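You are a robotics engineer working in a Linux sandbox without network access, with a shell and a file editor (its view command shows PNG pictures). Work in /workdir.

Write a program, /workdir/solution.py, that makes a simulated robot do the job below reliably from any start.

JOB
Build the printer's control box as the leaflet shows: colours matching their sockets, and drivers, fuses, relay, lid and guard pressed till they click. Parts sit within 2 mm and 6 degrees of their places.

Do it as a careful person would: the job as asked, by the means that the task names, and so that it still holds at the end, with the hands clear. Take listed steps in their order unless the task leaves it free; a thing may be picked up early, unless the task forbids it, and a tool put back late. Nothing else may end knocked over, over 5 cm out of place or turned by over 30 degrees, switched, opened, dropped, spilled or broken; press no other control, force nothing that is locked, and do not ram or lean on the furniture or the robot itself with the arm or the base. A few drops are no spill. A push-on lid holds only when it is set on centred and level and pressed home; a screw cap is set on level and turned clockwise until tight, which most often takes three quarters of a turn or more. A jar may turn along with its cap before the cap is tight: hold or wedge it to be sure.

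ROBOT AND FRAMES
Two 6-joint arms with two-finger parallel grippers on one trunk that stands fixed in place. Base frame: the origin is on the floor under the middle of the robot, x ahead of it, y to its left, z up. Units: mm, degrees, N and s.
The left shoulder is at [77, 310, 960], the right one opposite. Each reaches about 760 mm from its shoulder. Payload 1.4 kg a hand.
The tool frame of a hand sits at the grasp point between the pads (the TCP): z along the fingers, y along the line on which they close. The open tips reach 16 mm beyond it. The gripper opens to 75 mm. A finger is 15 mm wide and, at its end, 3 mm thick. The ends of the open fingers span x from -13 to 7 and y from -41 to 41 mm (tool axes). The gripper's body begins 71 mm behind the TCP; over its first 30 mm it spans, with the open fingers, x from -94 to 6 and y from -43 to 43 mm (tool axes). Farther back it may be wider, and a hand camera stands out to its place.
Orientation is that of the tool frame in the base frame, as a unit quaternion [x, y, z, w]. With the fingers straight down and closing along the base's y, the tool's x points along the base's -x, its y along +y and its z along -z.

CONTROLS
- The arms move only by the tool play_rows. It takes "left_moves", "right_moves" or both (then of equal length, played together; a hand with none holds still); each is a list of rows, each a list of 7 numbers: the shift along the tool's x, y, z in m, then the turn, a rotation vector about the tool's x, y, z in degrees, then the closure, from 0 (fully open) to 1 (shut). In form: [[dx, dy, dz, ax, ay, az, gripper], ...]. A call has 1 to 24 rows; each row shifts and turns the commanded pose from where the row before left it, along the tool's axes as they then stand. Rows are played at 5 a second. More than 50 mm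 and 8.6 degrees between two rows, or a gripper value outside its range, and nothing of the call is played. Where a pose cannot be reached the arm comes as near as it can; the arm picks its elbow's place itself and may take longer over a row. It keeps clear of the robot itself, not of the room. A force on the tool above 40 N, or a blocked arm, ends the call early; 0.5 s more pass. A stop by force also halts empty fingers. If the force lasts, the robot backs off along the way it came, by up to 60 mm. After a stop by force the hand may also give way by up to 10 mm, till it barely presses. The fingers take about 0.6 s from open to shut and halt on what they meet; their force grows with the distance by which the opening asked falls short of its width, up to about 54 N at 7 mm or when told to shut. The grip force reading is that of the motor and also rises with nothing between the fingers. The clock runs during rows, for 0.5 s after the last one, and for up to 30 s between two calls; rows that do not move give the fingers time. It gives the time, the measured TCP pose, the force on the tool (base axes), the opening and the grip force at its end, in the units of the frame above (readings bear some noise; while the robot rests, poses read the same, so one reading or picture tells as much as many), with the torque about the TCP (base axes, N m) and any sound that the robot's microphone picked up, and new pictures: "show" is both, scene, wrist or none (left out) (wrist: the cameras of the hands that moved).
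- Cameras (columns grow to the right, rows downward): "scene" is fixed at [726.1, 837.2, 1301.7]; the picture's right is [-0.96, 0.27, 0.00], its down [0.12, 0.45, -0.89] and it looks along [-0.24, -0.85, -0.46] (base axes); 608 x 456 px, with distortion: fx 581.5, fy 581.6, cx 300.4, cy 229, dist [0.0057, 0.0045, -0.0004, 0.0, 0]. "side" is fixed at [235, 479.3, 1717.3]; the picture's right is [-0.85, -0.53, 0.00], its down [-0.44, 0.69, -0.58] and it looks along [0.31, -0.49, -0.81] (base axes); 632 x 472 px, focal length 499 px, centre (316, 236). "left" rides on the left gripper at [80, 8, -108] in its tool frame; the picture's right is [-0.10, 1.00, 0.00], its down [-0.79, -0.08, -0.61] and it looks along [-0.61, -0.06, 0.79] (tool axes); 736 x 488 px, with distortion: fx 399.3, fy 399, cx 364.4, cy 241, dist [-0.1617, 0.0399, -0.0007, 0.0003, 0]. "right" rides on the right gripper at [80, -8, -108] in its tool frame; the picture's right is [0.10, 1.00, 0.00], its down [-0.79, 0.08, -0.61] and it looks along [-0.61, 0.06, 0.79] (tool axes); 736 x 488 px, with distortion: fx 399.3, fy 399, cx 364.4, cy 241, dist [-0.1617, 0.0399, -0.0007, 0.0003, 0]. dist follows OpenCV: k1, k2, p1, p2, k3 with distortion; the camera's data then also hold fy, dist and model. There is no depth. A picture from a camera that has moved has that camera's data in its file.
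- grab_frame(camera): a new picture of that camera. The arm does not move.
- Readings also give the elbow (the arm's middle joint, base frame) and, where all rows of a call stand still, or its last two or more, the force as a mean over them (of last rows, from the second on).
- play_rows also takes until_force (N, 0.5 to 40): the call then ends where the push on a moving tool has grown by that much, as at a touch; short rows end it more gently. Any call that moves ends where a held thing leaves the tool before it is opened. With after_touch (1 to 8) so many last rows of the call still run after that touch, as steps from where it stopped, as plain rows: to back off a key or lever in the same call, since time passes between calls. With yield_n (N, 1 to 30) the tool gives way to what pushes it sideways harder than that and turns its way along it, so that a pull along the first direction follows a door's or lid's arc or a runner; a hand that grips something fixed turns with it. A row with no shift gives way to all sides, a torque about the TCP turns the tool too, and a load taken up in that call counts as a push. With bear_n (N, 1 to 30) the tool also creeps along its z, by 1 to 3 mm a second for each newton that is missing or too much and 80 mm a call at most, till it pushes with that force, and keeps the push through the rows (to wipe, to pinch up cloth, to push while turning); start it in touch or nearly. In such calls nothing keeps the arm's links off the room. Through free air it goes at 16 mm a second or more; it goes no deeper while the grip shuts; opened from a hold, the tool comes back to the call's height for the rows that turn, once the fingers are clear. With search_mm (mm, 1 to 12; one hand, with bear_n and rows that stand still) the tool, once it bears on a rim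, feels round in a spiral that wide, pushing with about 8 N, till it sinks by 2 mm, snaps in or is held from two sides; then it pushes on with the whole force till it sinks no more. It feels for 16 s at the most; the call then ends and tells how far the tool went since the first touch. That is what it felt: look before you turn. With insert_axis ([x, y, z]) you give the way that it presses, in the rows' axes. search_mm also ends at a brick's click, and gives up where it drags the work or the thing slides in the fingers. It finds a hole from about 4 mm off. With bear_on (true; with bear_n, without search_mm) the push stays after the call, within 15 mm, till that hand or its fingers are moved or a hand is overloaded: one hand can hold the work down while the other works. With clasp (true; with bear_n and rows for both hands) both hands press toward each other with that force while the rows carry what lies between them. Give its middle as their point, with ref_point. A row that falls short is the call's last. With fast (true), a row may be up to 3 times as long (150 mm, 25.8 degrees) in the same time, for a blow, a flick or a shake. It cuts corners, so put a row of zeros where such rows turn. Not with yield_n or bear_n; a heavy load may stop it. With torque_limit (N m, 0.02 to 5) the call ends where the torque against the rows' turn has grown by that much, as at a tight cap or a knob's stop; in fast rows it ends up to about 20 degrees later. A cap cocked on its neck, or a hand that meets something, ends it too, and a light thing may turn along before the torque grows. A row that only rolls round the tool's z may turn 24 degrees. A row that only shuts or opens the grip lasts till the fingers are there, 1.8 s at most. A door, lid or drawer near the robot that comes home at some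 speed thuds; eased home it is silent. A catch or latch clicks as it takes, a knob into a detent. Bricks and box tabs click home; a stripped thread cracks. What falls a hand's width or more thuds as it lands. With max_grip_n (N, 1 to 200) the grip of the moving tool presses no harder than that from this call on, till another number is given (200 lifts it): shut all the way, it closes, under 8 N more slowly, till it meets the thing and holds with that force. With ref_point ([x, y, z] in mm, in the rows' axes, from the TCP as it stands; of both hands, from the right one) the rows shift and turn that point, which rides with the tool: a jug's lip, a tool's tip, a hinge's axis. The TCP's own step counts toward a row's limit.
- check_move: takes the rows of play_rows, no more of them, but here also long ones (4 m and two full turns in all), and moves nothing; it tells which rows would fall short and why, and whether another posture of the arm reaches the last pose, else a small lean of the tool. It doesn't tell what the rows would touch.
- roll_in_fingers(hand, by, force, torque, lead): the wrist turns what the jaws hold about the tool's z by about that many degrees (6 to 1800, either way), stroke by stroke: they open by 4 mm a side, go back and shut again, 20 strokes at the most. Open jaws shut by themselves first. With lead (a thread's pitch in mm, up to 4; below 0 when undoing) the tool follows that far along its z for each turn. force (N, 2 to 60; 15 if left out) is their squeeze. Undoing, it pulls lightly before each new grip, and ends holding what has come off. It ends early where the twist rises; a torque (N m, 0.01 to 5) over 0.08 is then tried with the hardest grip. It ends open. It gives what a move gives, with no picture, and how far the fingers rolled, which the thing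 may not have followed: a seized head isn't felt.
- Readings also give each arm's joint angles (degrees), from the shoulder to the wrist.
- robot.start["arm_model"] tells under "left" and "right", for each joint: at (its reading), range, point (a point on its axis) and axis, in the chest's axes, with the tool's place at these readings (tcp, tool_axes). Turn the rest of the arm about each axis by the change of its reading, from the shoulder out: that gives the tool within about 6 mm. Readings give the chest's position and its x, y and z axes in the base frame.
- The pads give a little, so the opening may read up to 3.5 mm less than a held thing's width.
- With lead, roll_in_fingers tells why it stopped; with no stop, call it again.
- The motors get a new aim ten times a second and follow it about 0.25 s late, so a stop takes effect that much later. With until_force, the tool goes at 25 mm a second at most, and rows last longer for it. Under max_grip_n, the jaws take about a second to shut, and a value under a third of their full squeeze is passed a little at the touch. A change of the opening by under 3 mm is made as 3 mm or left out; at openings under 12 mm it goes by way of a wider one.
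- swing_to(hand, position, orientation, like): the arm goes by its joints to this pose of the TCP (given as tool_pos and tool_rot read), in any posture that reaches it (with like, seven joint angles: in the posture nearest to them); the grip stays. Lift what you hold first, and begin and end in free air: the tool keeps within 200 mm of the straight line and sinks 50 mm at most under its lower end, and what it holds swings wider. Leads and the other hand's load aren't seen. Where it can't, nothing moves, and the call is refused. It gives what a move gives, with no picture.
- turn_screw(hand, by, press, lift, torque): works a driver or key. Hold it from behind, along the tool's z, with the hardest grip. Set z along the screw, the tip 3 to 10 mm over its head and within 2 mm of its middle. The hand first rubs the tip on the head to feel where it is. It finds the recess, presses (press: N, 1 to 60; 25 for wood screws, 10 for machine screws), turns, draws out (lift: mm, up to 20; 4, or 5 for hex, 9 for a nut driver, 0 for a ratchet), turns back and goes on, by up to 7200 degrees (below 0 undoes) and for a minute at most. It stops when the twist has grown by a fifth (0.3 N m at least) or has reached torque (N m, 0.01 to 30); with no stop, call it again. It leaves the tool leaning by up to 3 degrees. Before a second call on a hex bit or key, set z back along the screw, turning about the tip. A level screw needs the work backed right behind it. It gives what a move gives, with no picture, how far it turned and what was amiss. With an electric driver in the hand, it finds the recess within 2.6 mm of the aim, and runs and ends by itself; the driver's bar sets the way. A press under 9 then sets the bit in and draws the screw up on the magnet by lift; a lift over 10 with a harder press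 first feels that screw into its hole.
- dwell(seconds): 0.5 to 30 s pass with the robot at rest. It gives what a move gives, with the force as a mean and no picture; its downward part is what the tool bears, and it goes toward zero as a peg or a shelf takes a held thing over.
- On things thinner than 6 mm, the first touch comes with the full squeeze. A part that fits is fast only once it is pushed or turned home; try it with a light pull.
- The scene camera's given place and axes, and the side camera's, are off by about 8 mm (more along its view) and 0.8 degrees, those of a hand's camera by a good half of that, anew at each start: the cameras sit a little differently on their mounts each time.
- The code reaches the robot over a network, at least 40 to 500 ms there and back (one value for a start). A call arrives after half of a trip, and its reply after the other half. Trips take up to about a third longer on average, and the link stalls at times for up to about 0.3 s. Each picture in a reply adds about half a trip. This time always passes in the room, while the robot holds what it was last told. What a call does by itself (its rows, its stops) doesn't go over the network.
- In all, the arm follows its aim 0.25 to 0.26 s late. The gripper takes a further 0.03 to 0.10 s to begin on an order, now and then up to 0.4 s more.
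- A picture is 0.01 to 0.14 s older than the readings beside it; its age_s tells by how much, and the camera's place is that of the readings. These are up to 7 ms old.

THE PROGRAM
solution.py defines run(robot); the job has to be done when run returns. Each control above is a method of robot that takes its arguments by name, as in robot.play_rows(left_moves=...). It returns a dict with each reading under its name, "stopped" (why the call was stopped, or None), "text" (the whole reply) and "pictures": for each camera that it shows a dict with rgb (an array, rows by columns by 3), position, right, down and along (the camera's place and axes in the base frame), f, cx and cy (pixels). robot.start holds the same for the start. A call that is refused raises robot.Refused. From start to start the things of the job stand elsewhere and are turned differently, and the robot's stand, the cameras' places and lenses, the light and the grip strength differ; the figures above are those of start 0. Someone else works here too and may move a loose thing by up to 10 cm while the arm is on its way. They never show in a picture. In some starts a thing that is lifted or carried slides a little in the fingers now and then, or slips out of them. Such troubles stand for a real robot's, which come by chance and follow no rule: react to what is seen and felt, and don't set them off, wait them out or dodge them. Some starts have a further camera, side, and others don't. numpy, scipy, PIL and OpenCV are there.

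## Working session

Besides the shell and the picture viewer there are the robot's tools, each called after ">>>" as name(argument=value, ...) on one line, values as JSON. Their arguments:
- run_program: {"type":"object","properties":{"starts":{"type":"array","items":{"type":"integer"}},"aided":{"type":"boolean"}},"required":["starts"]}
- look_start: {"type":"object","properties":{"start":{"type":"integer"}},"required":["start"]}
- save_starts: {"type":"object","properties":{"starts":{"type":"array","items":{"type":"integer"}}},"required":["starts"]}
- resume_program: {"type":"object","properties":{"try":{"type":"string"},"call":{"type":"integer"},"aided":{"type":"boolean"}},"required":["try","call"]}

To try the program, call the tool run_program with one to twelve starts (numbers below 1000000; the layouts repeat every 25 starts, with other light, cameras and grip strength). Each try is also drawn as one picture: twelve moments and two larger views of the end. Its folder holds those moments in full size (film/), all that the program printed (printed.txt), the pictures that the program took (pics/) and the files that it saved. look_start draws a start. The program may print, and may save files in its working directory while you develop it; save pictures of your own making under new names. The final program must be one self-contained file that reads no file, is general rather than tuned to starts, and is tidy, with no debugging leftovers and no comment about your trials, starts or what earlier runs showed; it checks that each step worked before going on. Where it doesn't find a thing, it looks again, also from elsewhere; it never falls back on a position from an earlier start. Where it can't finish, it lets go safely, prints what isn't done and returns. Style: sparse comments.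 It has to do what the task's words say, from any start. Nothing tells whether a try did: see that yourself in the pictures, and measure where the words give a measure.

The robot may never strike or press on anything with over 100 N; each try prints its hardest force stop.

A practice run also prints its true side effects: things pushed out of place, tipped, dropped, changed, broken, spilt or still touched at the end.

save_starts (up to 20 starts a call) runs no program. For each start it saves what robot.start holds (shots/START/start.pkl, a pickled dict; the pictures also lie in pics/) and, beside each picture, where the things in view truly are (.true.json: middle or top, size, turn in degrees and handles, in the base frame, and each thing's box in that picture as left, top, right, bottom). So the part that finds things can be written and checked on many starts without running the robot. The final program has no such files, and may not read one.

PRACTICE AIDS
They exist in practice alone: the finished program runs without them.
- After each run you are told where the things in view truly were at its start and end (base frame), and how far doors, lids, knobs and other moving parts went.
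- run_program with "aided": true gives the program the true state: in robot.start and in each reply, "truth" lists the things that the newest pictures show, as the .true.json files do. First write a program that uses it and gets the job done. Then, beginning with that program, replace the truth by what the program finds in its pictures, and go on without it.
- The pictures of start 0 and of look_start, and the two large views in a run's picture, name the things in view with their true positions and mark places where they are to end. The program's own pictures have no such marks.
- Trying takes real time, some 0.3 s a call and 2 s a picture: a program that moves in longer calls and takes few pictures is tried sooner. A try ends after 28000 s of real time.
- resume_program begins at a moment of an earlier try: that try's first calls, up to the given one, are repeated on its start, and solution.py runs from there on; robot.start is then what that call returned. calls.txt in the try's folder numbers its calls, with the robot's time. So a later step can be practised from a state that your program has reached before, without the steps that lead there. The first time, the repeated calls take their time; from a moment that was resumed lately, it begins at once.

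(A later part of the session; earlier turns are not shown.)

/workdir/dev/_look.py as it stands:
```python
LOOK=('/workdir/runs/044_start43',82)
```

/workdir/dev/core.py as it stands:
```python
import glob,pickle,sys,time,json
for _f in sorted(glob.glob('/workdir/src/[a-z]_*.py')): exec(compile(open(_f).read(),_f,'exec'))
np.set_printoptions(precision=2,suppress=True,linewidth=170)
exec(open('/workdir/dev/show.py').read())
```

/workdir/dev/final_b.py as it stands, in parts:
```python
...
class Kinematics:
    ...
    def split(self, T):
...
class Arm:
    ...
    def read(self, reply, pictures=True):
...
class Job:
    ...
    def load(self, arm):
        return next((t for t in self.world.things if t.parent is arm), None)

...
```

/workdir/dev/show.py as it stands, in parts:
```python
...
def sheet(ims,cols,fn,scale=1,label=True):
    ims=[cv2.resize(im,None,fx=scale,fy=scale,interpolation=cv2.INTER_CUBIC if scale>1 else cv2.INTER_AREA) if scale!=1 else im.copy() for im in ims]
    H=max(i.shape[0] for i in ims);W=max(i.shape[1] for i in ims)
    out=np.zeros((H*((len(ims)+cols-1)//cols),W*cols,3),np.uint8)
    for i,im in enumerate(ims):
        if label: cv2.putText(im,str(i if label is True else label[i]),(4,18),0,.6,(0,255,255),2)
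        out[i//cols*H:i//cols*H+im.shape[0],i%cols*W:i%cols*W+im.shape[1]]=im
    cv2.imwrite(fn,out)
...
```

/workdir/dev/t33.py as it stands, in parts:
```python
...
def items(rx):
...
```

```bash
cd /workdir && ls runs/054_start220/pics | wc -l && ls runs/054_start220/pics | grep png | tr '\n' ' ' | head -c 6000; echo; grep -n -v "play_rows$\|swing_to$" runs/054_start220/calls.txt | head; cat dev/show.py
```

```text
504
000_left.png 000_right.png 000_scene.png 000_side.png 005_left.png 006_left.png 008_left.png 013_right.png 015_right.png 022_left.png 023_left.png 025_left.png 027_left.png 029_left.png 031_left.png 033_left.png 035_left.png 037_left.png 038_left.png 040_left.png 045_right.png 050_left.png 051_left.png 055_right.png 057_right.png 058_right.png 060_right.png 061_right.png 066_left.png 067_left.png 069_left.png 075_left.png 078_left.png 087_left.png 088_left.png 090_left.png 091_left.png 095_left.png 097_left.png 098_left.png 099_left.png 1006_left.png 1008_left.png 1009_left.png 1010_left.png 1015_left.png 1016_left.png 1023_left.png 1026_left.png 1037_left.png 1038_left.png 1039_left.png 1044_left.png 1056_left.png 1057_left.png 1058_left.png 1064_left.png 1075_left.png 1077_left.png 108_left.png 1090_left.png 1103_left.png 1117_left.png 114_left.png 116_left.png 117_left.png 118_left.png 124_left.png 125_left.png 126_left.png 130_left.png 140_left.png 141_left.png 143_left.png 144_left.png 154_left.png 156_left.png 157_left.png 161_left.png 172_left.png 173_left.png 174_left.png 175_left.png 181_left.png 183_left.png 184_left.png 190_left.png 193_left.png 203_left.png 204_left.png 206_left.png 207_left.png 211_left.png 213_left.png 214_left.png 219_left.png 227_left.png 229_left.png 230_left.png 231_left.png 240_left.png 241_left.png 242_left.png 246_left.png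 256_left.png 258_left.png 259_left.png 260_left.png 267_left.png 269_left.png 270_left.png 276_left.png 286_left.png 289_right.png 290_right.png 291_right.png 295_right.png 298_right.png 304_right.png 306_right.png 307_right.png 308_right.png 314_right.png 317_right.png 323_right.png 325_right.png 326_right.png 327_right.png 332_right.png 333_right.png 334_right.png 339_right.png 342_right.png 346_right.png 355_right.png 357_right.png 358_right.png 359_right.png 363_right.png 364_right.png 365_right.png 366_right.png 377_right.png 379_right.png 380_right.png 381_right.png 385_right.png 387_right.png 388_right.png 401_right.png 406_right.png 413_right.png 414_right.png 415_right.png 416_right.png 424_right.png 425_right.png 431_left.png 432_left.png 433_left.png 434_left.png 435_left.png 441_left.png 444_left.png 445_left.png 456_left.png 467_left.png 469_left.png 483_left.png 497_left.png 513_left.png 516_left.png 517_left.png 518_left.png 523_left.png 525_left.png 531_left.png 543_left.png 545_left.png 558_left.png 573_left.png 589_left.png 592_left.png 593_left.png 594_left.png 599_left.png 601_left.png 608_left.png 619_left.png 620_left.png 621_left.png 625_left.png 636_left.png 637_left.png 638_left.png 642_left.png 654_left.png 655_left.png 656_left.png 662_left.png 673_left.png 674_left.png 675_left.png 682_left.png 694_left.png 695_left.png 696_left.png 706_left.png 717_left.png 718_left.png 719_left.png 724_left.png 727_left.png 738_left.png 740_left.png 754_left.png 767_left.png 780_left.png 783_left.png 784_left.png 786_left.png 797_left.png 799_left.png 802_left.png 813_left.png 815_left.png 828_left.png 843_left.png 857_left.png 860_left.png 861_left.png 862_left.png 867_left.png 869_left.png 873_left.png 885_left.png 887_left.png 900_left.png 914_left.png 927_left.png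 931_left.png 932_left.png 933_left.png 938_left.png 940_left.png 944_left.png 948_left.png 950_left.png 961_left.png 963_left.png 976_left.png 991_left.png 
def draw(view,items,scale=3,box=None,margin=15,others=(),gamma=.8,dots=True):
    im=(255*(view.image[...,::-1].clip(0,255)/255)**gamma).astype(np.uint8)
    U=[view.pixel(xf(T,m.edges(view,T,[o for o in items if o[1] is not T]+list(others))['P'])) for m,T in items]
    if box is None:
        uv=np.vstack(U+[np.zeros((0,2))])
        if not len(uv): uv=np.array([[0,0],view.size])
        box=np.r_[np.maximum(uv.min(0)-margin,0),uv.max(0)+margin]
    box=np.array(box).astype(int)
    im=cv2.resize(im[box[1]:box[3],box[0]:box[2]],None,fx=scale,fy=scale,interpolation=cv2.INTER_CUBIC)
    for uv,c in zip(U,[(0,255,255),(255,0,255),(255,255,0),(255,255,255)]*5):
        for p in ((uv-box[:2]+.5)*scale-.5 if dots else ()): cv2.circle(im,tuple(np.rint(p*16).astype(int)),10 if scale>1.5 else 6,c,-1,cv2.LINE_AA,4)
    return np.ascontiguousarray(im[::-1,::-1])
def sheet(ims,cols,fn,scale=1,label=True):
    ims=[cv2.resize(im,None,fx=scale,fy=scale,interpolation=cv2.INTER_CUBIC if scale>1 else cv2.INTER_AREA) if scale!=1 else im.copy() for im in ims]
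    H=max(i.shape[0] for i in ims);W=max(i.shape[1] for i in ims)
    out=np.zeros((H*((len(ims)+cols-1)//cols),W*cols,3),np.uint8)
    for i,im in enumerate(ims):
        if label: cv2.putText(im,str(i if label is True else label[i]),(4,18),0,.6,(0,255,255),2)
        out[i//cols*H:i//cols*H+im.shape[0],i%cols*W:i%cols*W+im.shape[1]]=im
    cv2.imwrite(fn,out)
def info(mm,deg): return np.linalg.inv(spread(mm,deg))
def locate(view,model,T,prior,span=20,others=(),scales=(1,),turns=(0,),blur=1):
    best=[]
    for k in scales:
        for a in turns:
            T1=T@pose(model.centre,spin(2,a))@pose(-model.centre);T1[:3,3]+=xf(T,model.centre)*(k-1)
            best.append(sweep(view,model,T1,span,others,blur))
    best.sort(key=lambda b:-b[0])
    return max((Fit(view,model,T1,T1,prior,others,(5*blur,4,3,2,1.5)) for s,T1 in best[:3]),key=lambda r:r.score)
def ba(make,par,VT,fixed=(),iters=6,prior=None,reach=(3,2,1.5),T0s=None,sig=2.,others=None):
    prior=info(20,5) if prior is None else prior
    keys=[k for k in par if k not in fixed];par=dict(par);VT=list(VT)
    from scipy.spatial import cKDTree
    for it in range(iters):
        M=make(**par);dP=[]
        for k in keys:
            M2=make(**{**par,k:par[k]+1e-3});d,j=cKDTree(M2.P).query(M.P);dP.append((M2.P[j]-M.P)/1e-3*(d<.01)[:,None])
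        dP=np.array(dP);A=np.eye(len(keys))/sig**2;b=np.zeros(len(keys));sc=[];rms=[]
        for j,(v,T) in enumerate(VT):
            F=Fit(v,M,T,T0s[j] if T0s else T,prior,others[j] if others else (),reach);VT[j]=(v,F.T);sc.append(F.score);E=F.edges
            if E is None or F.score<.25: continue
            J=E['J'];G=np.einsum('nc,knc->nk',J[:,:3],dP[:,E['i']]);w=E['used']*2
            Hi=np.linalg.inv((J*w[:,None]).T@J+prior);C=(G*w[:,None]).T@J
            A+=(G*w[:,None]).T@G-C@Hi@C.T;b+=G.T@(w*E['miss']);rms.append(np.sqrt((w*E['miss']**2).sum()/w.sum()))
        for k,x in zip(keys,np.linalg.solve(A,b)): par[k]+=x*1.2
    print('scores',np.array(sc),'rms',np.mean(rms))
    print(', '.join('%s=%.2f'%(k,par[k]) for k in par))
    return par,VT
def reading(o,h): return pose(o[h+'_tool_pos'],Rotation.from_quat(o[h+'_tool_rot']).as_matrix())
def heading(T):
    return np.degrees(np.arctan2(T[1, 0] - T[0, 1], T[0, 0] + T[1, 1]))
```

View /workdir/runs/054_start220/film.png

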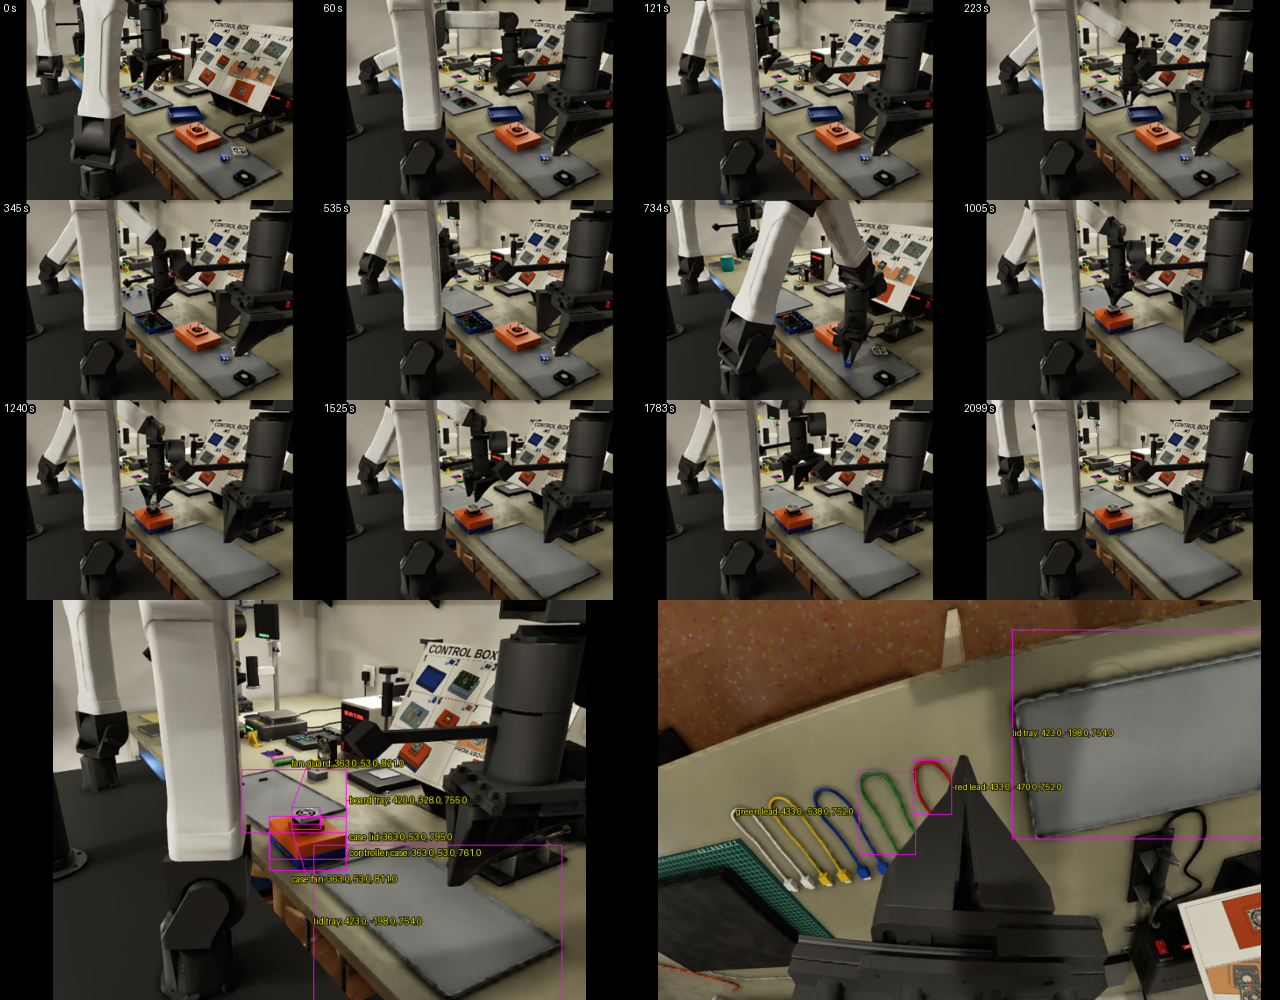

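```bash
cd /workdir && cat > dev/pp.py <<'EOF'
import sys,cv2,numpy as np,glob
exec(open('/workdir/dev/show.py').read())
d=glob.glob('/workdir/runs/%s*'%sys.argv[1])[0];ns=sys.argv[2].split(',');s=float(sys.argv[3]) if len(sys.argv)>3 else .6
ims=[np.ascontiguousarray(cv2.imread(glob.glob(f'{d}/pics/{int(n):03d}_*.png')[0])[::-1,::-1]) for n in ns]
sheet(ims,4 if s<.7 else 3 if s<1 else 2,'/workdir/v/a.png',s,label=ns)
EOF
rm -f v/a.png; python dev/pp.py 054_start220 413,416,424,425,431,432,433,435,441,444,445,456,467,469,483,497,513,516,518,523,525,531,543,545 .55; sed -n '395,450p' runs/054_start220/calls.txt | tr '\n' ';'; cat runs/054_start220/pics/425_right.json
```

```text
395 962.0 s play_rows;396 965.0 s play_rows;397 966.0 s swing_to;398 967.3 s play_rows;399 968.7 s play_rows;400 970.0 s play_rows;401 971.4 s play_rows;402 972.8 s play_rows;403 974.1 s play_rows;404 975.6 s play_rows;405 976.9 s play_rows;406 978.3 s play_rows;407 979.0 s play_rows;408 980.9 s play_rows;409 982.5 s play_rows;410 984.1 s play_rows;411 985.6 s play_rows;412 987.2 s play_rows;413 988.8 s play_rows;414 990.3 s play_rows;415 991.9 s play_rows;416 993.4 s play_rows;417 994.8 s play_rows;418 995.6 s play_rows;419 997.7 s play_rows;420 1000.8 s play_rows;421 1004.0 s play_rows;422 1004.7 s swing_to;423 1006.1 s play_rows;424 1008.0 s play_rows;425 1009.5 s play_rows;426 1011.1 s play_rows;427 1012.7 s play_rows;428 1014.2 s play_rows;429 1015.8 s play_rows;430 1017.3 s play_rows;431 1018.7 s play_rows;432 1021.7 s play_rows;433 1023.2 s play_rows;434 1026.4 s play_rows;435 1027.2 s swing_to;436 1028.5 s play_rows;437 1029.9 s play_rows;438 1031.7 s play_rows;439 1033.2 s play_rows;440 1034.8 s play_rows;441 1036.3 s play_rows;442 1037.9 s play_rows;443 1039.5 s play_rows;444 1041.0 s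 play_rows;445 1042.4 s play_rows;446 1045.3 s play_rows;447 1046.9 s play_rows;448 1050.1 s play_rows;449 1050.9 s swing_to;450 1052.2 s play_rows;{"position": [304.7, 14.5, 959.0], "right": [-0.009, 0.9999, -0.013], "down": [0.7394, 0.0154, 0.6731], "along": [0.6732, -0.0035, -0.7395], "f": 399.3, "cx": 364.4, "cy": 241.0, "fy": 399.0, "dist": [-0.1617, 0.0399, -0.0007, 0.0003, 0], "model": "radial", "age_s": 0.04}
```

View /workdir/v/a.png

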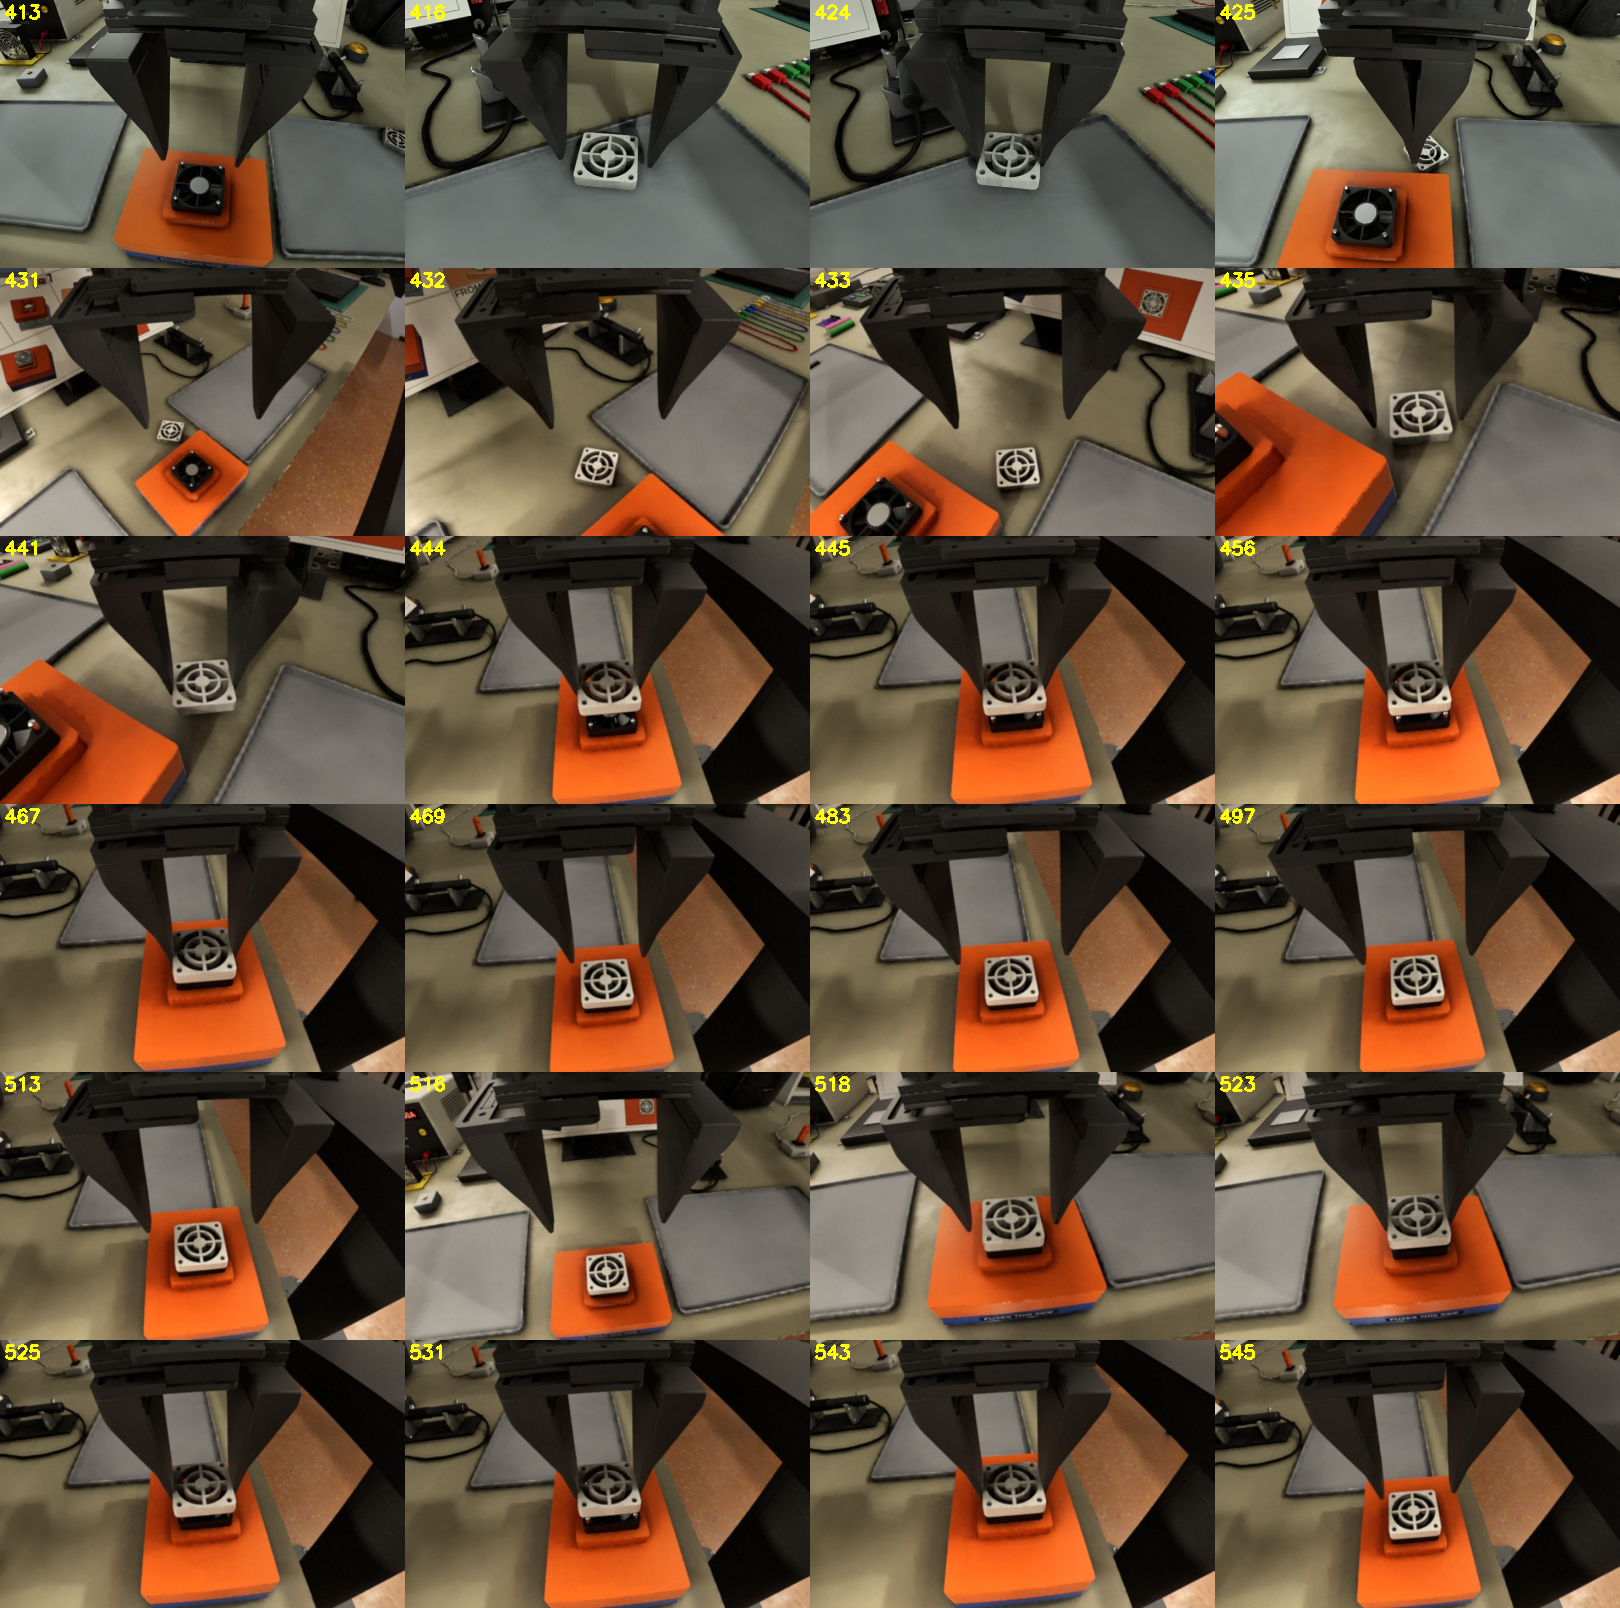

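```bash
cd /workdir && rm -f v/a.png; python - <<'EOF'
import cv2,numpy as np,glob
exec(open('/workdir/dev/show.py').read())
d='runs/054_start220'
ims=[];ns=[]
for n,(x,y) in {414:(365,330),415:(365,310),416:(365,290),424:(365,290),433:(378,365),434:(370,310),435:(372,270),441:(370,275),467:(370,265),469:(368,328),518:(368,272),523:(370,275)}.items():
    im=cv2.imread(glob.glob(f'{d}/pics/{n:03d}_*.png')[0])[::-1,::-1]
    ims.append(cv2.resize(im[y-75:y+75,x-80:x+80],None,fx=2.6,fy=2.6,interpolation=cv2.INTER_CUBIC));ns.append(n)
sheet(ims,4,'v/a.png',1,ns)
EOF
```

```text
(no output)
```

View /workdir/v/a.png

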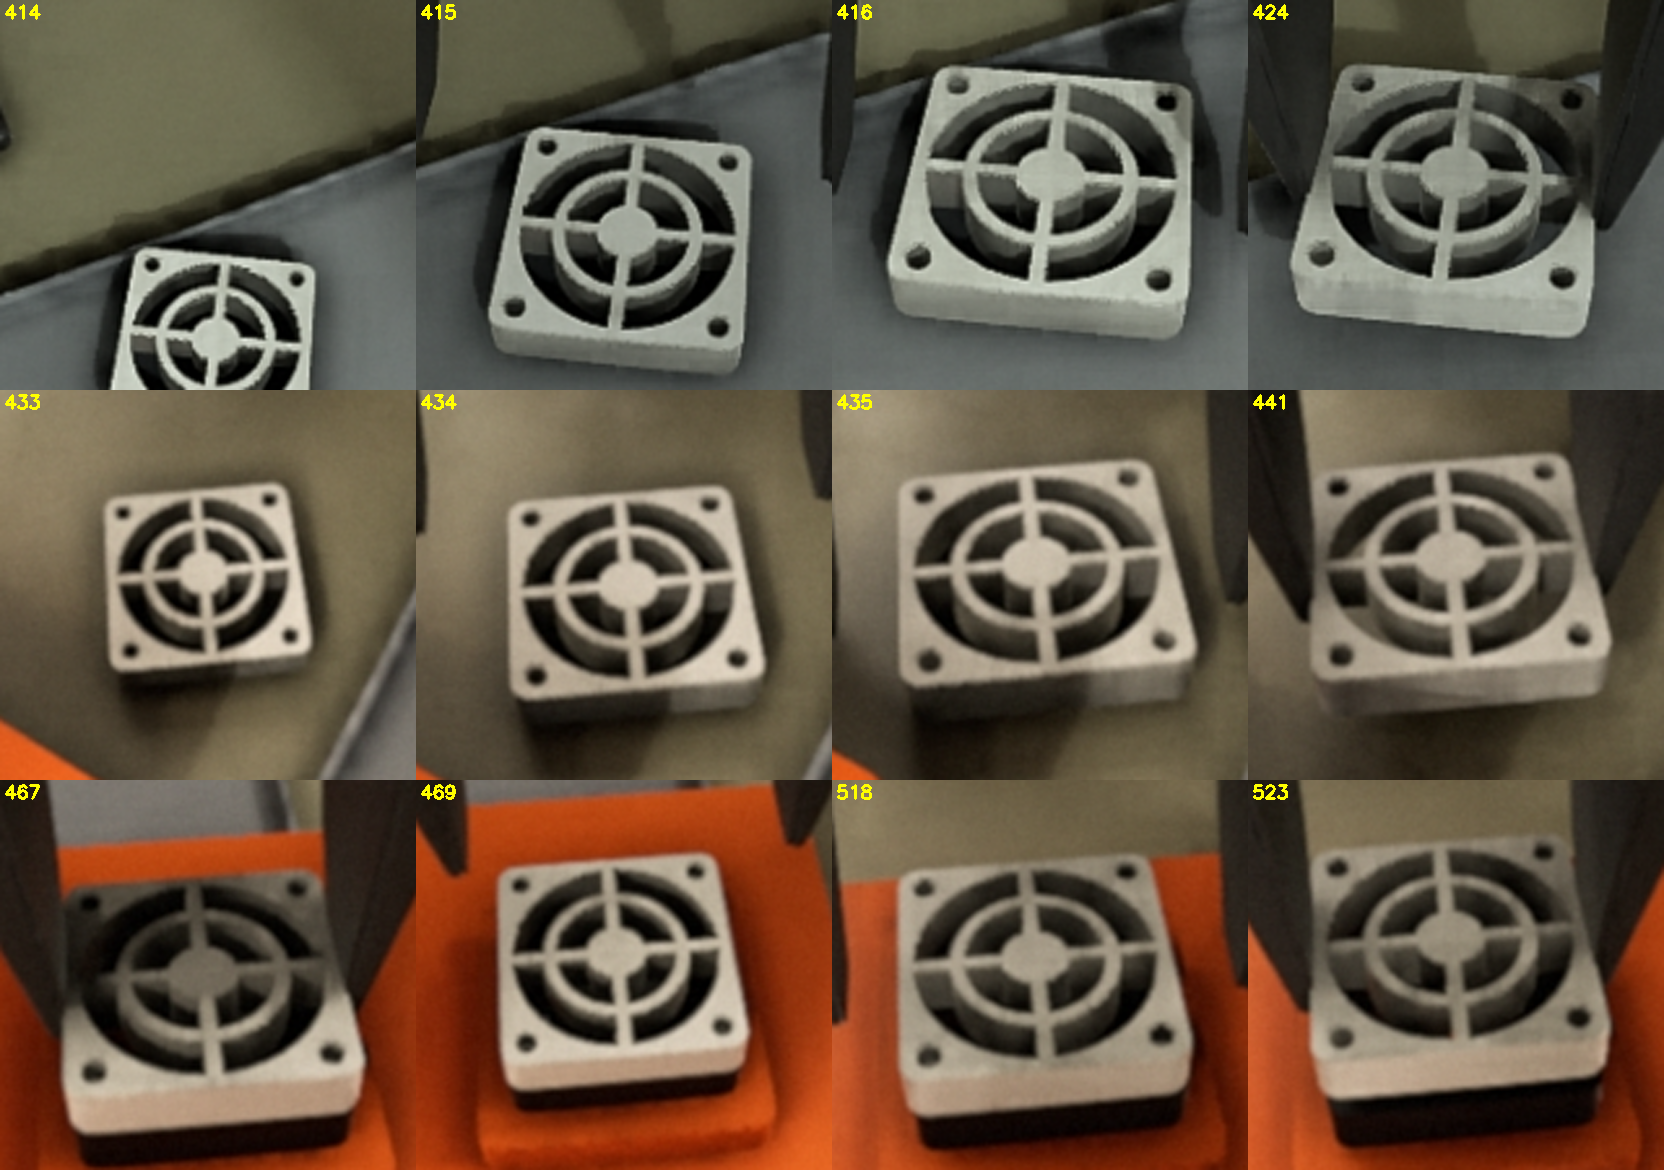

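```bash
cd /workdir && sed -n '375,396p' runs/054_start220/calls.txt | tr '\n' ';'; cat > solution.py <<'EOF'
def run(robot):
    r=robot.grab_frame(camera='scene')
    for t in r.get('truth',[]):
        if 'guard' in str(t) or 'fan' in str(t): print(t)
    print(r.keys())
EOF
python - <<'EOF'
import json,glob
for t in json.load(open(glob.glob('/workdir/shots/116/pics/*scene*.true.json')[0])):
    if 'guard' in str(t) or 'relay' in str(t): print(t)
EOF
```

```text
375 906.0 s play_rows;376 908.8 s play_rows;377 912.4 s play_rows;378 913.2 s swing_to;379 915.0 s play_rows;380 920.4 s play_rows;381 921.8 s play_rows;382 922.5 s swing_to;383 927.9 s play_rows;384 932.1 s play_rows;385 938.2 s play_rows;386 941.3 s play_rows;387 944.5 s play_rows;388 945.5 s swing_to;389 946.8 s play_rows;390 948.2 s play_rows;391 949.6 s play_rows;392 951.3 s play_rows;393 954.1 s play_rows;394 959.6 s play_rows;395 962.0 s play_rows;396 965.0 s play_rows;
```

>>> resume_program(try="054_start220", call=419, aided=true)

```text
start 220: the program ran to its end; ended at 998 s after 1 calls; force stops 0; side effects: none; picture: runs/055_start220/film.png
truly, at the start (base frame, mm): controller case middle [506.0, 56.0, 761.0], turned 158.0 degrees; main board middle [430.0, 250.0, 765.0], turned -87.0 degrees; case fan middle [415.0, -333.0, 759.0], turned 97.0 degrees; stepper driver middle [387.0, 388.0, 765.0], turned -87.0 degrees; stepper driver middle [389.0, 346.0, 765.0], turned -87.0 degrees; stepper driver middle [452.0, 392.0, 765.0], turned -87.0 degrees; stepper driver middle [454.0, 350.0, 765.0], turned -87.0 degrees; blade fuse middle [384.0, 436.0, 764.0], turned -87.0 degrees; blade fuse middle [449.0, 440.0, 764.0], turned -87.0 degrees; relay middle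 [428.0, -249.0, 762.0], turned -140.0 degrees; case lid middle [430.0, -120.0, 781.0], turned -91.0 degrees; fan guard middle [492.0, -242.0, 758.0], turned 149.0 degrees; lid tray middle [423.0, -198.0, 754.0], turned -91.0 degrees; board tray middle [420.0, 328.0, 755.0], turned -87.0 degrees; battery cell middle [560.0, 540.0, 759.0], turned 0.0 degrees; battery cell middle [570.0, 575.0, 759.0], turned 0.0 degrees
truly, at the end (base frame, mm): controller case middle [362.0, 51.0, 761.0], turned -91.0 degrees; main board middle [362.0, 51.0, 772.0], turned -91.0 degrees; case fan middle [362.0, 51.0, 811.0], turned -1.0 degrees; stepper driver middle [383.0, 38.0, 776.0], turned -91.0 degrees; stepper driver middle [383.0, 14.0, 776.0], turned -91.0 degrees; stepper driver middle [384.0, 86.0, 776.0], turned -91.0 degrees; stepper driver middle [383.0, 62.0, 776.0], turned -91.0 degrees; blade fuse middle [343.0, 89.0, 774.0], turned -91.0 degrees; blade fuse middle [343.0, 71.0, 774.0], turned -91.0 degrees; relay middle [341.0, 19.0, 776.0], turned 88.0 degrees; case lid middle [362.0, 51.0, 795.0], turned -91.0 degrees; fan guard middle [362.0, 51.0, 821.0], turned -91.0 degrees; lid tray middle [423.0, -198.0, 754.0], turned -91.0 degrees; red lead middle [433.0, -470.0, 752.0]; board tray middle [420.0, 328.0, 755.0], turned -86.0 degrees; green lead middle [433.0, -538.0, 752.0]
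truly, parts that move: brass insert slides from 0 (shut) to 3 (open) mm: 0 at the start, 0 to 0 on the way, 0 at the end; test fan turns from 0 (shut) to 360 (open) degrees: 0 at the start, 0 to 0 on the way, 0 at the end
{'name': 'case fan', 'centre': [362.0, 51.0, 811.0], 'size': [40.0, 40.0, 10.0], 'yaw': -1.0, 'tilt': 0, 'foot_top_z': [806.0, 816.0]}
{'name': 'fan guard', 'centre': [362.0, 51.0, 821.0], 'size': [40.0, 40.0, 9.0], 'yaw': -91.0, 'tilt': 180, 'foot_top_z': [816.0, 825.0]}
dict_keys(['stopped', 'text', 'taken', 'truth', 'pictures'])
```

```bash
cd /workdir && cp dev/final_b.py solution.py && md5sum solution.py && rm -rf dev/src_054 && cp -r src dev/src_054 && cat build.py dev/mk.py && ls dev shots | head -120 && python - <<'EOF'
import pickle,numpy as np
s=pickle.load(open('shots/0/start.pkl','rb'))
print(np.array(s['arm_model']['left']['range']))
EOF
```

```text
691bcb7a7b55f6759fc7727899dd9aa5  solution.py
import glob,sys
src='\n\n'.join(open(f).read().rstrip('\n')+'\n' for f in sorted(glob.glob('/workdir/src/[a-z]_*.py')))
for f in sys.argv[1:]: src+='\n\n'+(f'RESUME="/workdir/{f}"\n' if f.endswith('.pkl') else open(f'/workdir/dev/{f}.py').read())
open('/workdir/solution.py','w').write(src);compile(src,'s','exec')
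# python dev/mk.py RUN LOOK [extra dev files]
import sys,glob,pickle,subprocess
d=glob.glob('/workdir/runs/%s'%sys.argv[1])[0];n=int(sys.argv[2]);fh=open(d+'/looks.pkl','rb')
for _ in range(n+1): l=pickle.load(fh)
st=max(f for f in glob.glob(d+'/state_*.pkl') if int(f.split('state_')[1][:3])<=l['call'])
open('/workdir/dev/_look.py','w').write('LOOK=(%r,%d)\n'%(d,n))
subprocess.run(['python','/workdir/build.py','show','hooks',st.replace('/workdir/',''),'_look','fromlook',*sys.argv[3:]]);print('call',l['call'],st)
dev:
__pycache__
_look.py
aid.py
arm.py
ba.py
core.py
drop.py
ed.py
exp1.py
final_a.py
final_b.py
fl.sh
fromlook.py
hold.py
hooks.py
jba.py
kin.py
lib.py
lk.py
mk.py
parts.py
pp.py
pr.py
r116.py
raw.py
sheet.py
show.py
sm.py
src_046
src_051
src_054
t1.py
t10.py
t11.py
t12.py
t13.py
t14.py
t15.py
t16.py
t17.py
t18.py
t19.py
t2.py
t20.py
t21.py
t22.py
t23.py
t24.py
t25.py
t26.py
t27.py
t28.py
t29.py
t3.py
t30.py
t31.py
t32.py
t33.py
t34.py
t35.py
t35_0.pkl
t35_1.pkl
t36.py
t37.py
t38.py
t39.py
t4.py
t40.py
t41.py
t42.py
t43.py
t44.py
t45.py
t46.py
t47.py
t48.py
t49.py
t5.py
t50.py
t51.py
t52.py
t53.py
t54.py
t6.py
t60.py
t61.py
t62.py
t63.py
t64.py
t65.py
t66.py
t67.py
t68.py
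t69.py
t7.py
t70.py
t71.py
t72.py
t73.py
t8.py
t9.py
tr.py
truth.py
vis.py
x1.py
x2.py
x3.py
x4.py
x5.py
x6.py
x7.py
x8.py

shots:
0
1
10
11
116
[[-148.  173.]
 [ -88.  118.]
 [   0.    0.]
 [   2.  175.]
 [ -88.   88.]
 [   2.  178.]
 [-118.  118.]]
```

```bash
cd /workdir && cat dev/drop.py dev/fromlook.py dev/lib.py dev/tr.py; ls runs | tr '\n' ' '; ls runs/047_start*/ | grep state_ | head -30; ls start0 start0/pics
```

```text
# forced drops: DROPS = {part name: mm of carrying before the fingers open}
import zlib
DROPS={};DROPPED=set();CARRY={}
def _plan_drops(job):
    if DROPS: return
    rng=np.random.default_rng(zlib.crc32(job.left.kin.q0.tobytes())+SEED)
    for t in [job.case,*job.todo]: DROPS[t.name]=rng.uniform(40,300) if any(k in t.name for k in WHICH) else 1e9
    LOG('DROPS',{k:round(v) for k,v in DROPS.items() if v<1e8})
_play=Arm.play
def play(self,commands,still=0,show=False,closure=None,**options):
    part=next((t for t in self.world.things if t.parent is self),None)
    if part is None or part.name in DROPPED or len(commands)<6: return _play(self,commands,still,show,closure,**options)
    P=self.kin.tool(np.array([self.cmd,*commands]))[:,:3,3];d=CARRY.get(part.name,0)+np.cumsum(np.linalg.norm(np.diff(P,axis=0),axis=1))
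    k=int(np.searchsorted(d,DROPS[part.name]));CARRY[part.name]=d[-1]
    if k>=len(commands)-2: return _play(self,commands,still,show,closure,**options)
    DROPPED.add(part.name);robot=self.robot;w=self.width
    class R:
        def __getattr__(s,n): return getattr(robot,n)
        def play_rows(s,**a):
            rows=a[self.name+'_moves']
            if s.last:
                for r in rows[-4:]: r[6]=max(0,1-(w+6)/75)
            return robot.play_rows(**a)
    self.robot=R();cs=list(commands[:k+3]);cs+=[cs[-1]]*(max(0,4-len(cs)))
    R.last=False
    if len(cs)>22: _play(self,cs[:-8],0,False,closure,**options);cs=cs[-8:]
    R.last=True;_play(self,cs,1,False,closure,**options);self.robot=robot
    _play(self,[],4,False,1);LOG('DROPPED',part.name,self.tool()[:3,3].round(),self.width)
    raise Trouble('test drop')
Arm.play=play
_inst2=Job.install
def install(s,part):
    _plan_drops(s)
    try: _inst2(s,part)
    except Hopeless as h:
        if part in (s.board,s.lid): raise
        print('GAVE UP',part.name,h);LOG('GAVEUP',part.name)
        for a in s.arms:
            if s.load(a): s.give_up_hold(a)
        if part.T is None: s.world.put(part,flat(100,800,750))
Job.install=install
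SEED=1;WHICH=('driver 2','fuse')
def before(job):
    fh=open(LOOK[0]+'/looks.pkl','rb')
    for _ in range(LOOK[1]+1): l=pickle.load(fh)
    w=job.world;w.x=l['x'].copy();w.P=l['P'].astype(float);w.P=(w.P+w.P.T)/2;a=job.left if l['hand']=='left' else job.right
    for b in job.arms: b.read(job.robot.start,False);b.seen_at=b.q
    a.q=l['q'];a.lash=min((-1,0,1),key=lambda k:(setattr(a,'lash',k),np.abs(w.where(a)-l['tool']).max())[1])
    by={t.name:t for t in w.things};by.update(left=job.left,right=job.right)
    for t in w.things:
        if t.name=='tray': continue
        if t.name not in l['things']: t.T=t.parent=None;continue
        T,p=l['things'][t.name];t.parent=by.get(p);t.T=T if p is None else inv(l['cam'] if p in('left','right') else l['things'][p][0])@T
        if p in('left','right'): t.plan=Plan(a,None,a.width+.8,a.width+18,None);a.closure=1
    if not job.load(a): a.closure=1-a.width/75
    job.parked=set();job.busy=a;job.robot.n=l['call']
    for b in job.arms: b.sync()
    if 'trial' in globals(): trial(job)
exec(open('/workdir/dev/core.py').read())
def looks(run): return allp(sorted(glob.glob('/workdir/runs/%s*/looks.pkl'%run),key=len)[0])
def err(A,B): return untwist(inv(A)@B)*[1,1,1,57.3,57.3,57.3]
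class Fake: pass
def allp(fn):
    out=[];fh=open(fn,'rb')
    while 1:
        try: out.append(pickle.load(fh))
        except EOFError: return out
def job_at(run,n,L=None):
    L=L or looks(run);s=int(run.split('start')[1])%25
    r=Fake();r.start=pickle.load(open(f'/workdir/shots/{s}/start.pkl','rb'));j=Job(r);w=j.world;l=L[n]
    w.x=l['x'].copy();a=j.left if l['hand']=='left' else j.right;o=j.right if a is j.left else j.left
    o.q=o.solve(hold((270,np.sign(o.kin.base[1])*400,950),0,0));a.q=l['q'];a.width=l['width'];a.seen_at=a.q
    a.lash=min((-1,0,1),key=lambda k:(setattr(a,'lash',k),np.abs(w.where(a)-l['tool']).max())[1])
    a.mount=inv(l['tool'])@l['cam']@inv(twist(w.x[a.slot[25:]]))
    byname={t.name:t for t in w.things};byname.update(left=j.left,right=j.right)
    for nm,(T,p) in l['things'].items():
        t=byname[nm];t.parent=byname.get(p);t.T=T if p is None else inv(l['cam'] if p in('left','right') else l['things'][p][0])@T
    if 'P' in l: w.P=l['P'].astype(float)
    return j,a,View(l['pic'])
def trial(job):
    arm=job.left;part=job.fuses[1]
    fh=open(LOOK[0]+'/looks.pkl','rb')
    for _ in range(LOOK[1]): l=pickle.load(fh)
    stood=l['things'][part.name][0];start=stood@inv(job.in_hand(part))
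    job.check_hold(part)
    print('follows',job.holder_follows(part,stood))
    arm.move(start,speed=6)
    job.let_go(part,23)
    job.recover(Missing(part,'jams'))
003_start0 004_start6 005_start0 006_start0 007_start0 008_start6 009_start6 010_start6 011_start6 012_start0 012_start1 012_start10 012_start11 012_start2 012_start3 012_start4 012_start5 012_start6 012_start7 012_start8 012_start9 013_start6 014_start6 015_start6 016_start10 016_start13 016_start3 016_start6 017_start1 017_start14 017_start4 017_start6 018_start12 019_start12 020_start12 021_start14 022_start14 023_start14 024_start0 024_start1 024_start2 024_start3 024_start4 024_start6 025_start1 026_start0 026_start2 026_start4 026_start5 026_start7 026_start8 027_start0 027_start10 027_start11 027_start12 027_start13 027_start5 027_start8 027_start9 028_start11 028_start12 028_start13 028_start15 028_start16 028_start17 028_start18 028_start19 029_start1 029_start19 029_start2 029_start20 029_start21 029_start22 029_start23 029_start24 029_start3 029_start4 030_start14 030_start21 030_start23 030_start4 031_start3 031_start9 032_start3 033_start3 034_start3 035_start5 035_start6 035_start7 035_start8 036_start5 036_start6 036_start7 036_start8 037_start0 037_start10 037_start11 037_start12 037_start13 037_start15 037_start16 037_start17 037_start18 037_start9 038_start0 038_start18 039_start0 039_start18 040_start25 040_start26 040_start27 040_start28 040_start29 040_start30 040_start31 040_start32 040_start33 040_start34 040_start35 040_start36 041_start34 042_start26 043_start26 043_start34 043_start37 043_start38 043_start39 043_start40 043_start41 043_start42 044_start43 044_start44 045_start43 046_start45 046_start46 046_start47 046_start48 046_start49 046_start50 046_start51 046_start52 046_start53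 046_start54 046_start55 046_start56 047_start57 047_start58 047_start59 047_start60 048_start111 048_start112 048_start113 048_start114 048_start115 048_start116 048_start117 048_start118 048_start119 048_start120 048_start121 048_start122 049_start116 051_start116 052_start116 053_start200 053_start201 053_start202 053_start203 053_start204 053_start205 053_start206 053_start207 053_start208 053_start209 053_start210 053_start223 054_start211 054_start212 054_start213 054_start214 054_start215 054_start216 054_start217 054_start218 054_start219 054_start220 054_start221 054_start222 055_start220 state_002_board.pkl
state_088_driver1.pkl
state_110_driver2.pkl
state_139_driver3.pkl
state_162_driver4.pkl
state_190_redfuse.pkl
state_215_yellowfuse.pkl
state_242_relay.pkl
state_309_lid.pkl
state_341_fan.pkl
state_367_guard.pkl
state_002_board.pkl
state_086_driver1.pkl
state_122_driver2.pkl
state_165_driver3.pkl
state_199_driver4.pkl
state_230_redfuse.pkl
state_255_yellowfuse.pkl
state_291_relay.pkl
state_384_lid.pkl
state_405_fan.pkl
state_437_guard.pkl
state_002_board.pkl
state_094_driver1.pkl
state_120_driver2.pkl
state_140_driver3.pkl
state_167_driver4.pkl
state_193_redfuse.pkl
state_215_yellowfuse.pkl
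state_239_relay.pkl
start0:
pics

start0/pics:
000_left.json
000_left.png
000_right.json
000_right.png
000_scene.json
000_scene.png
000_side.json
000_side.png
```

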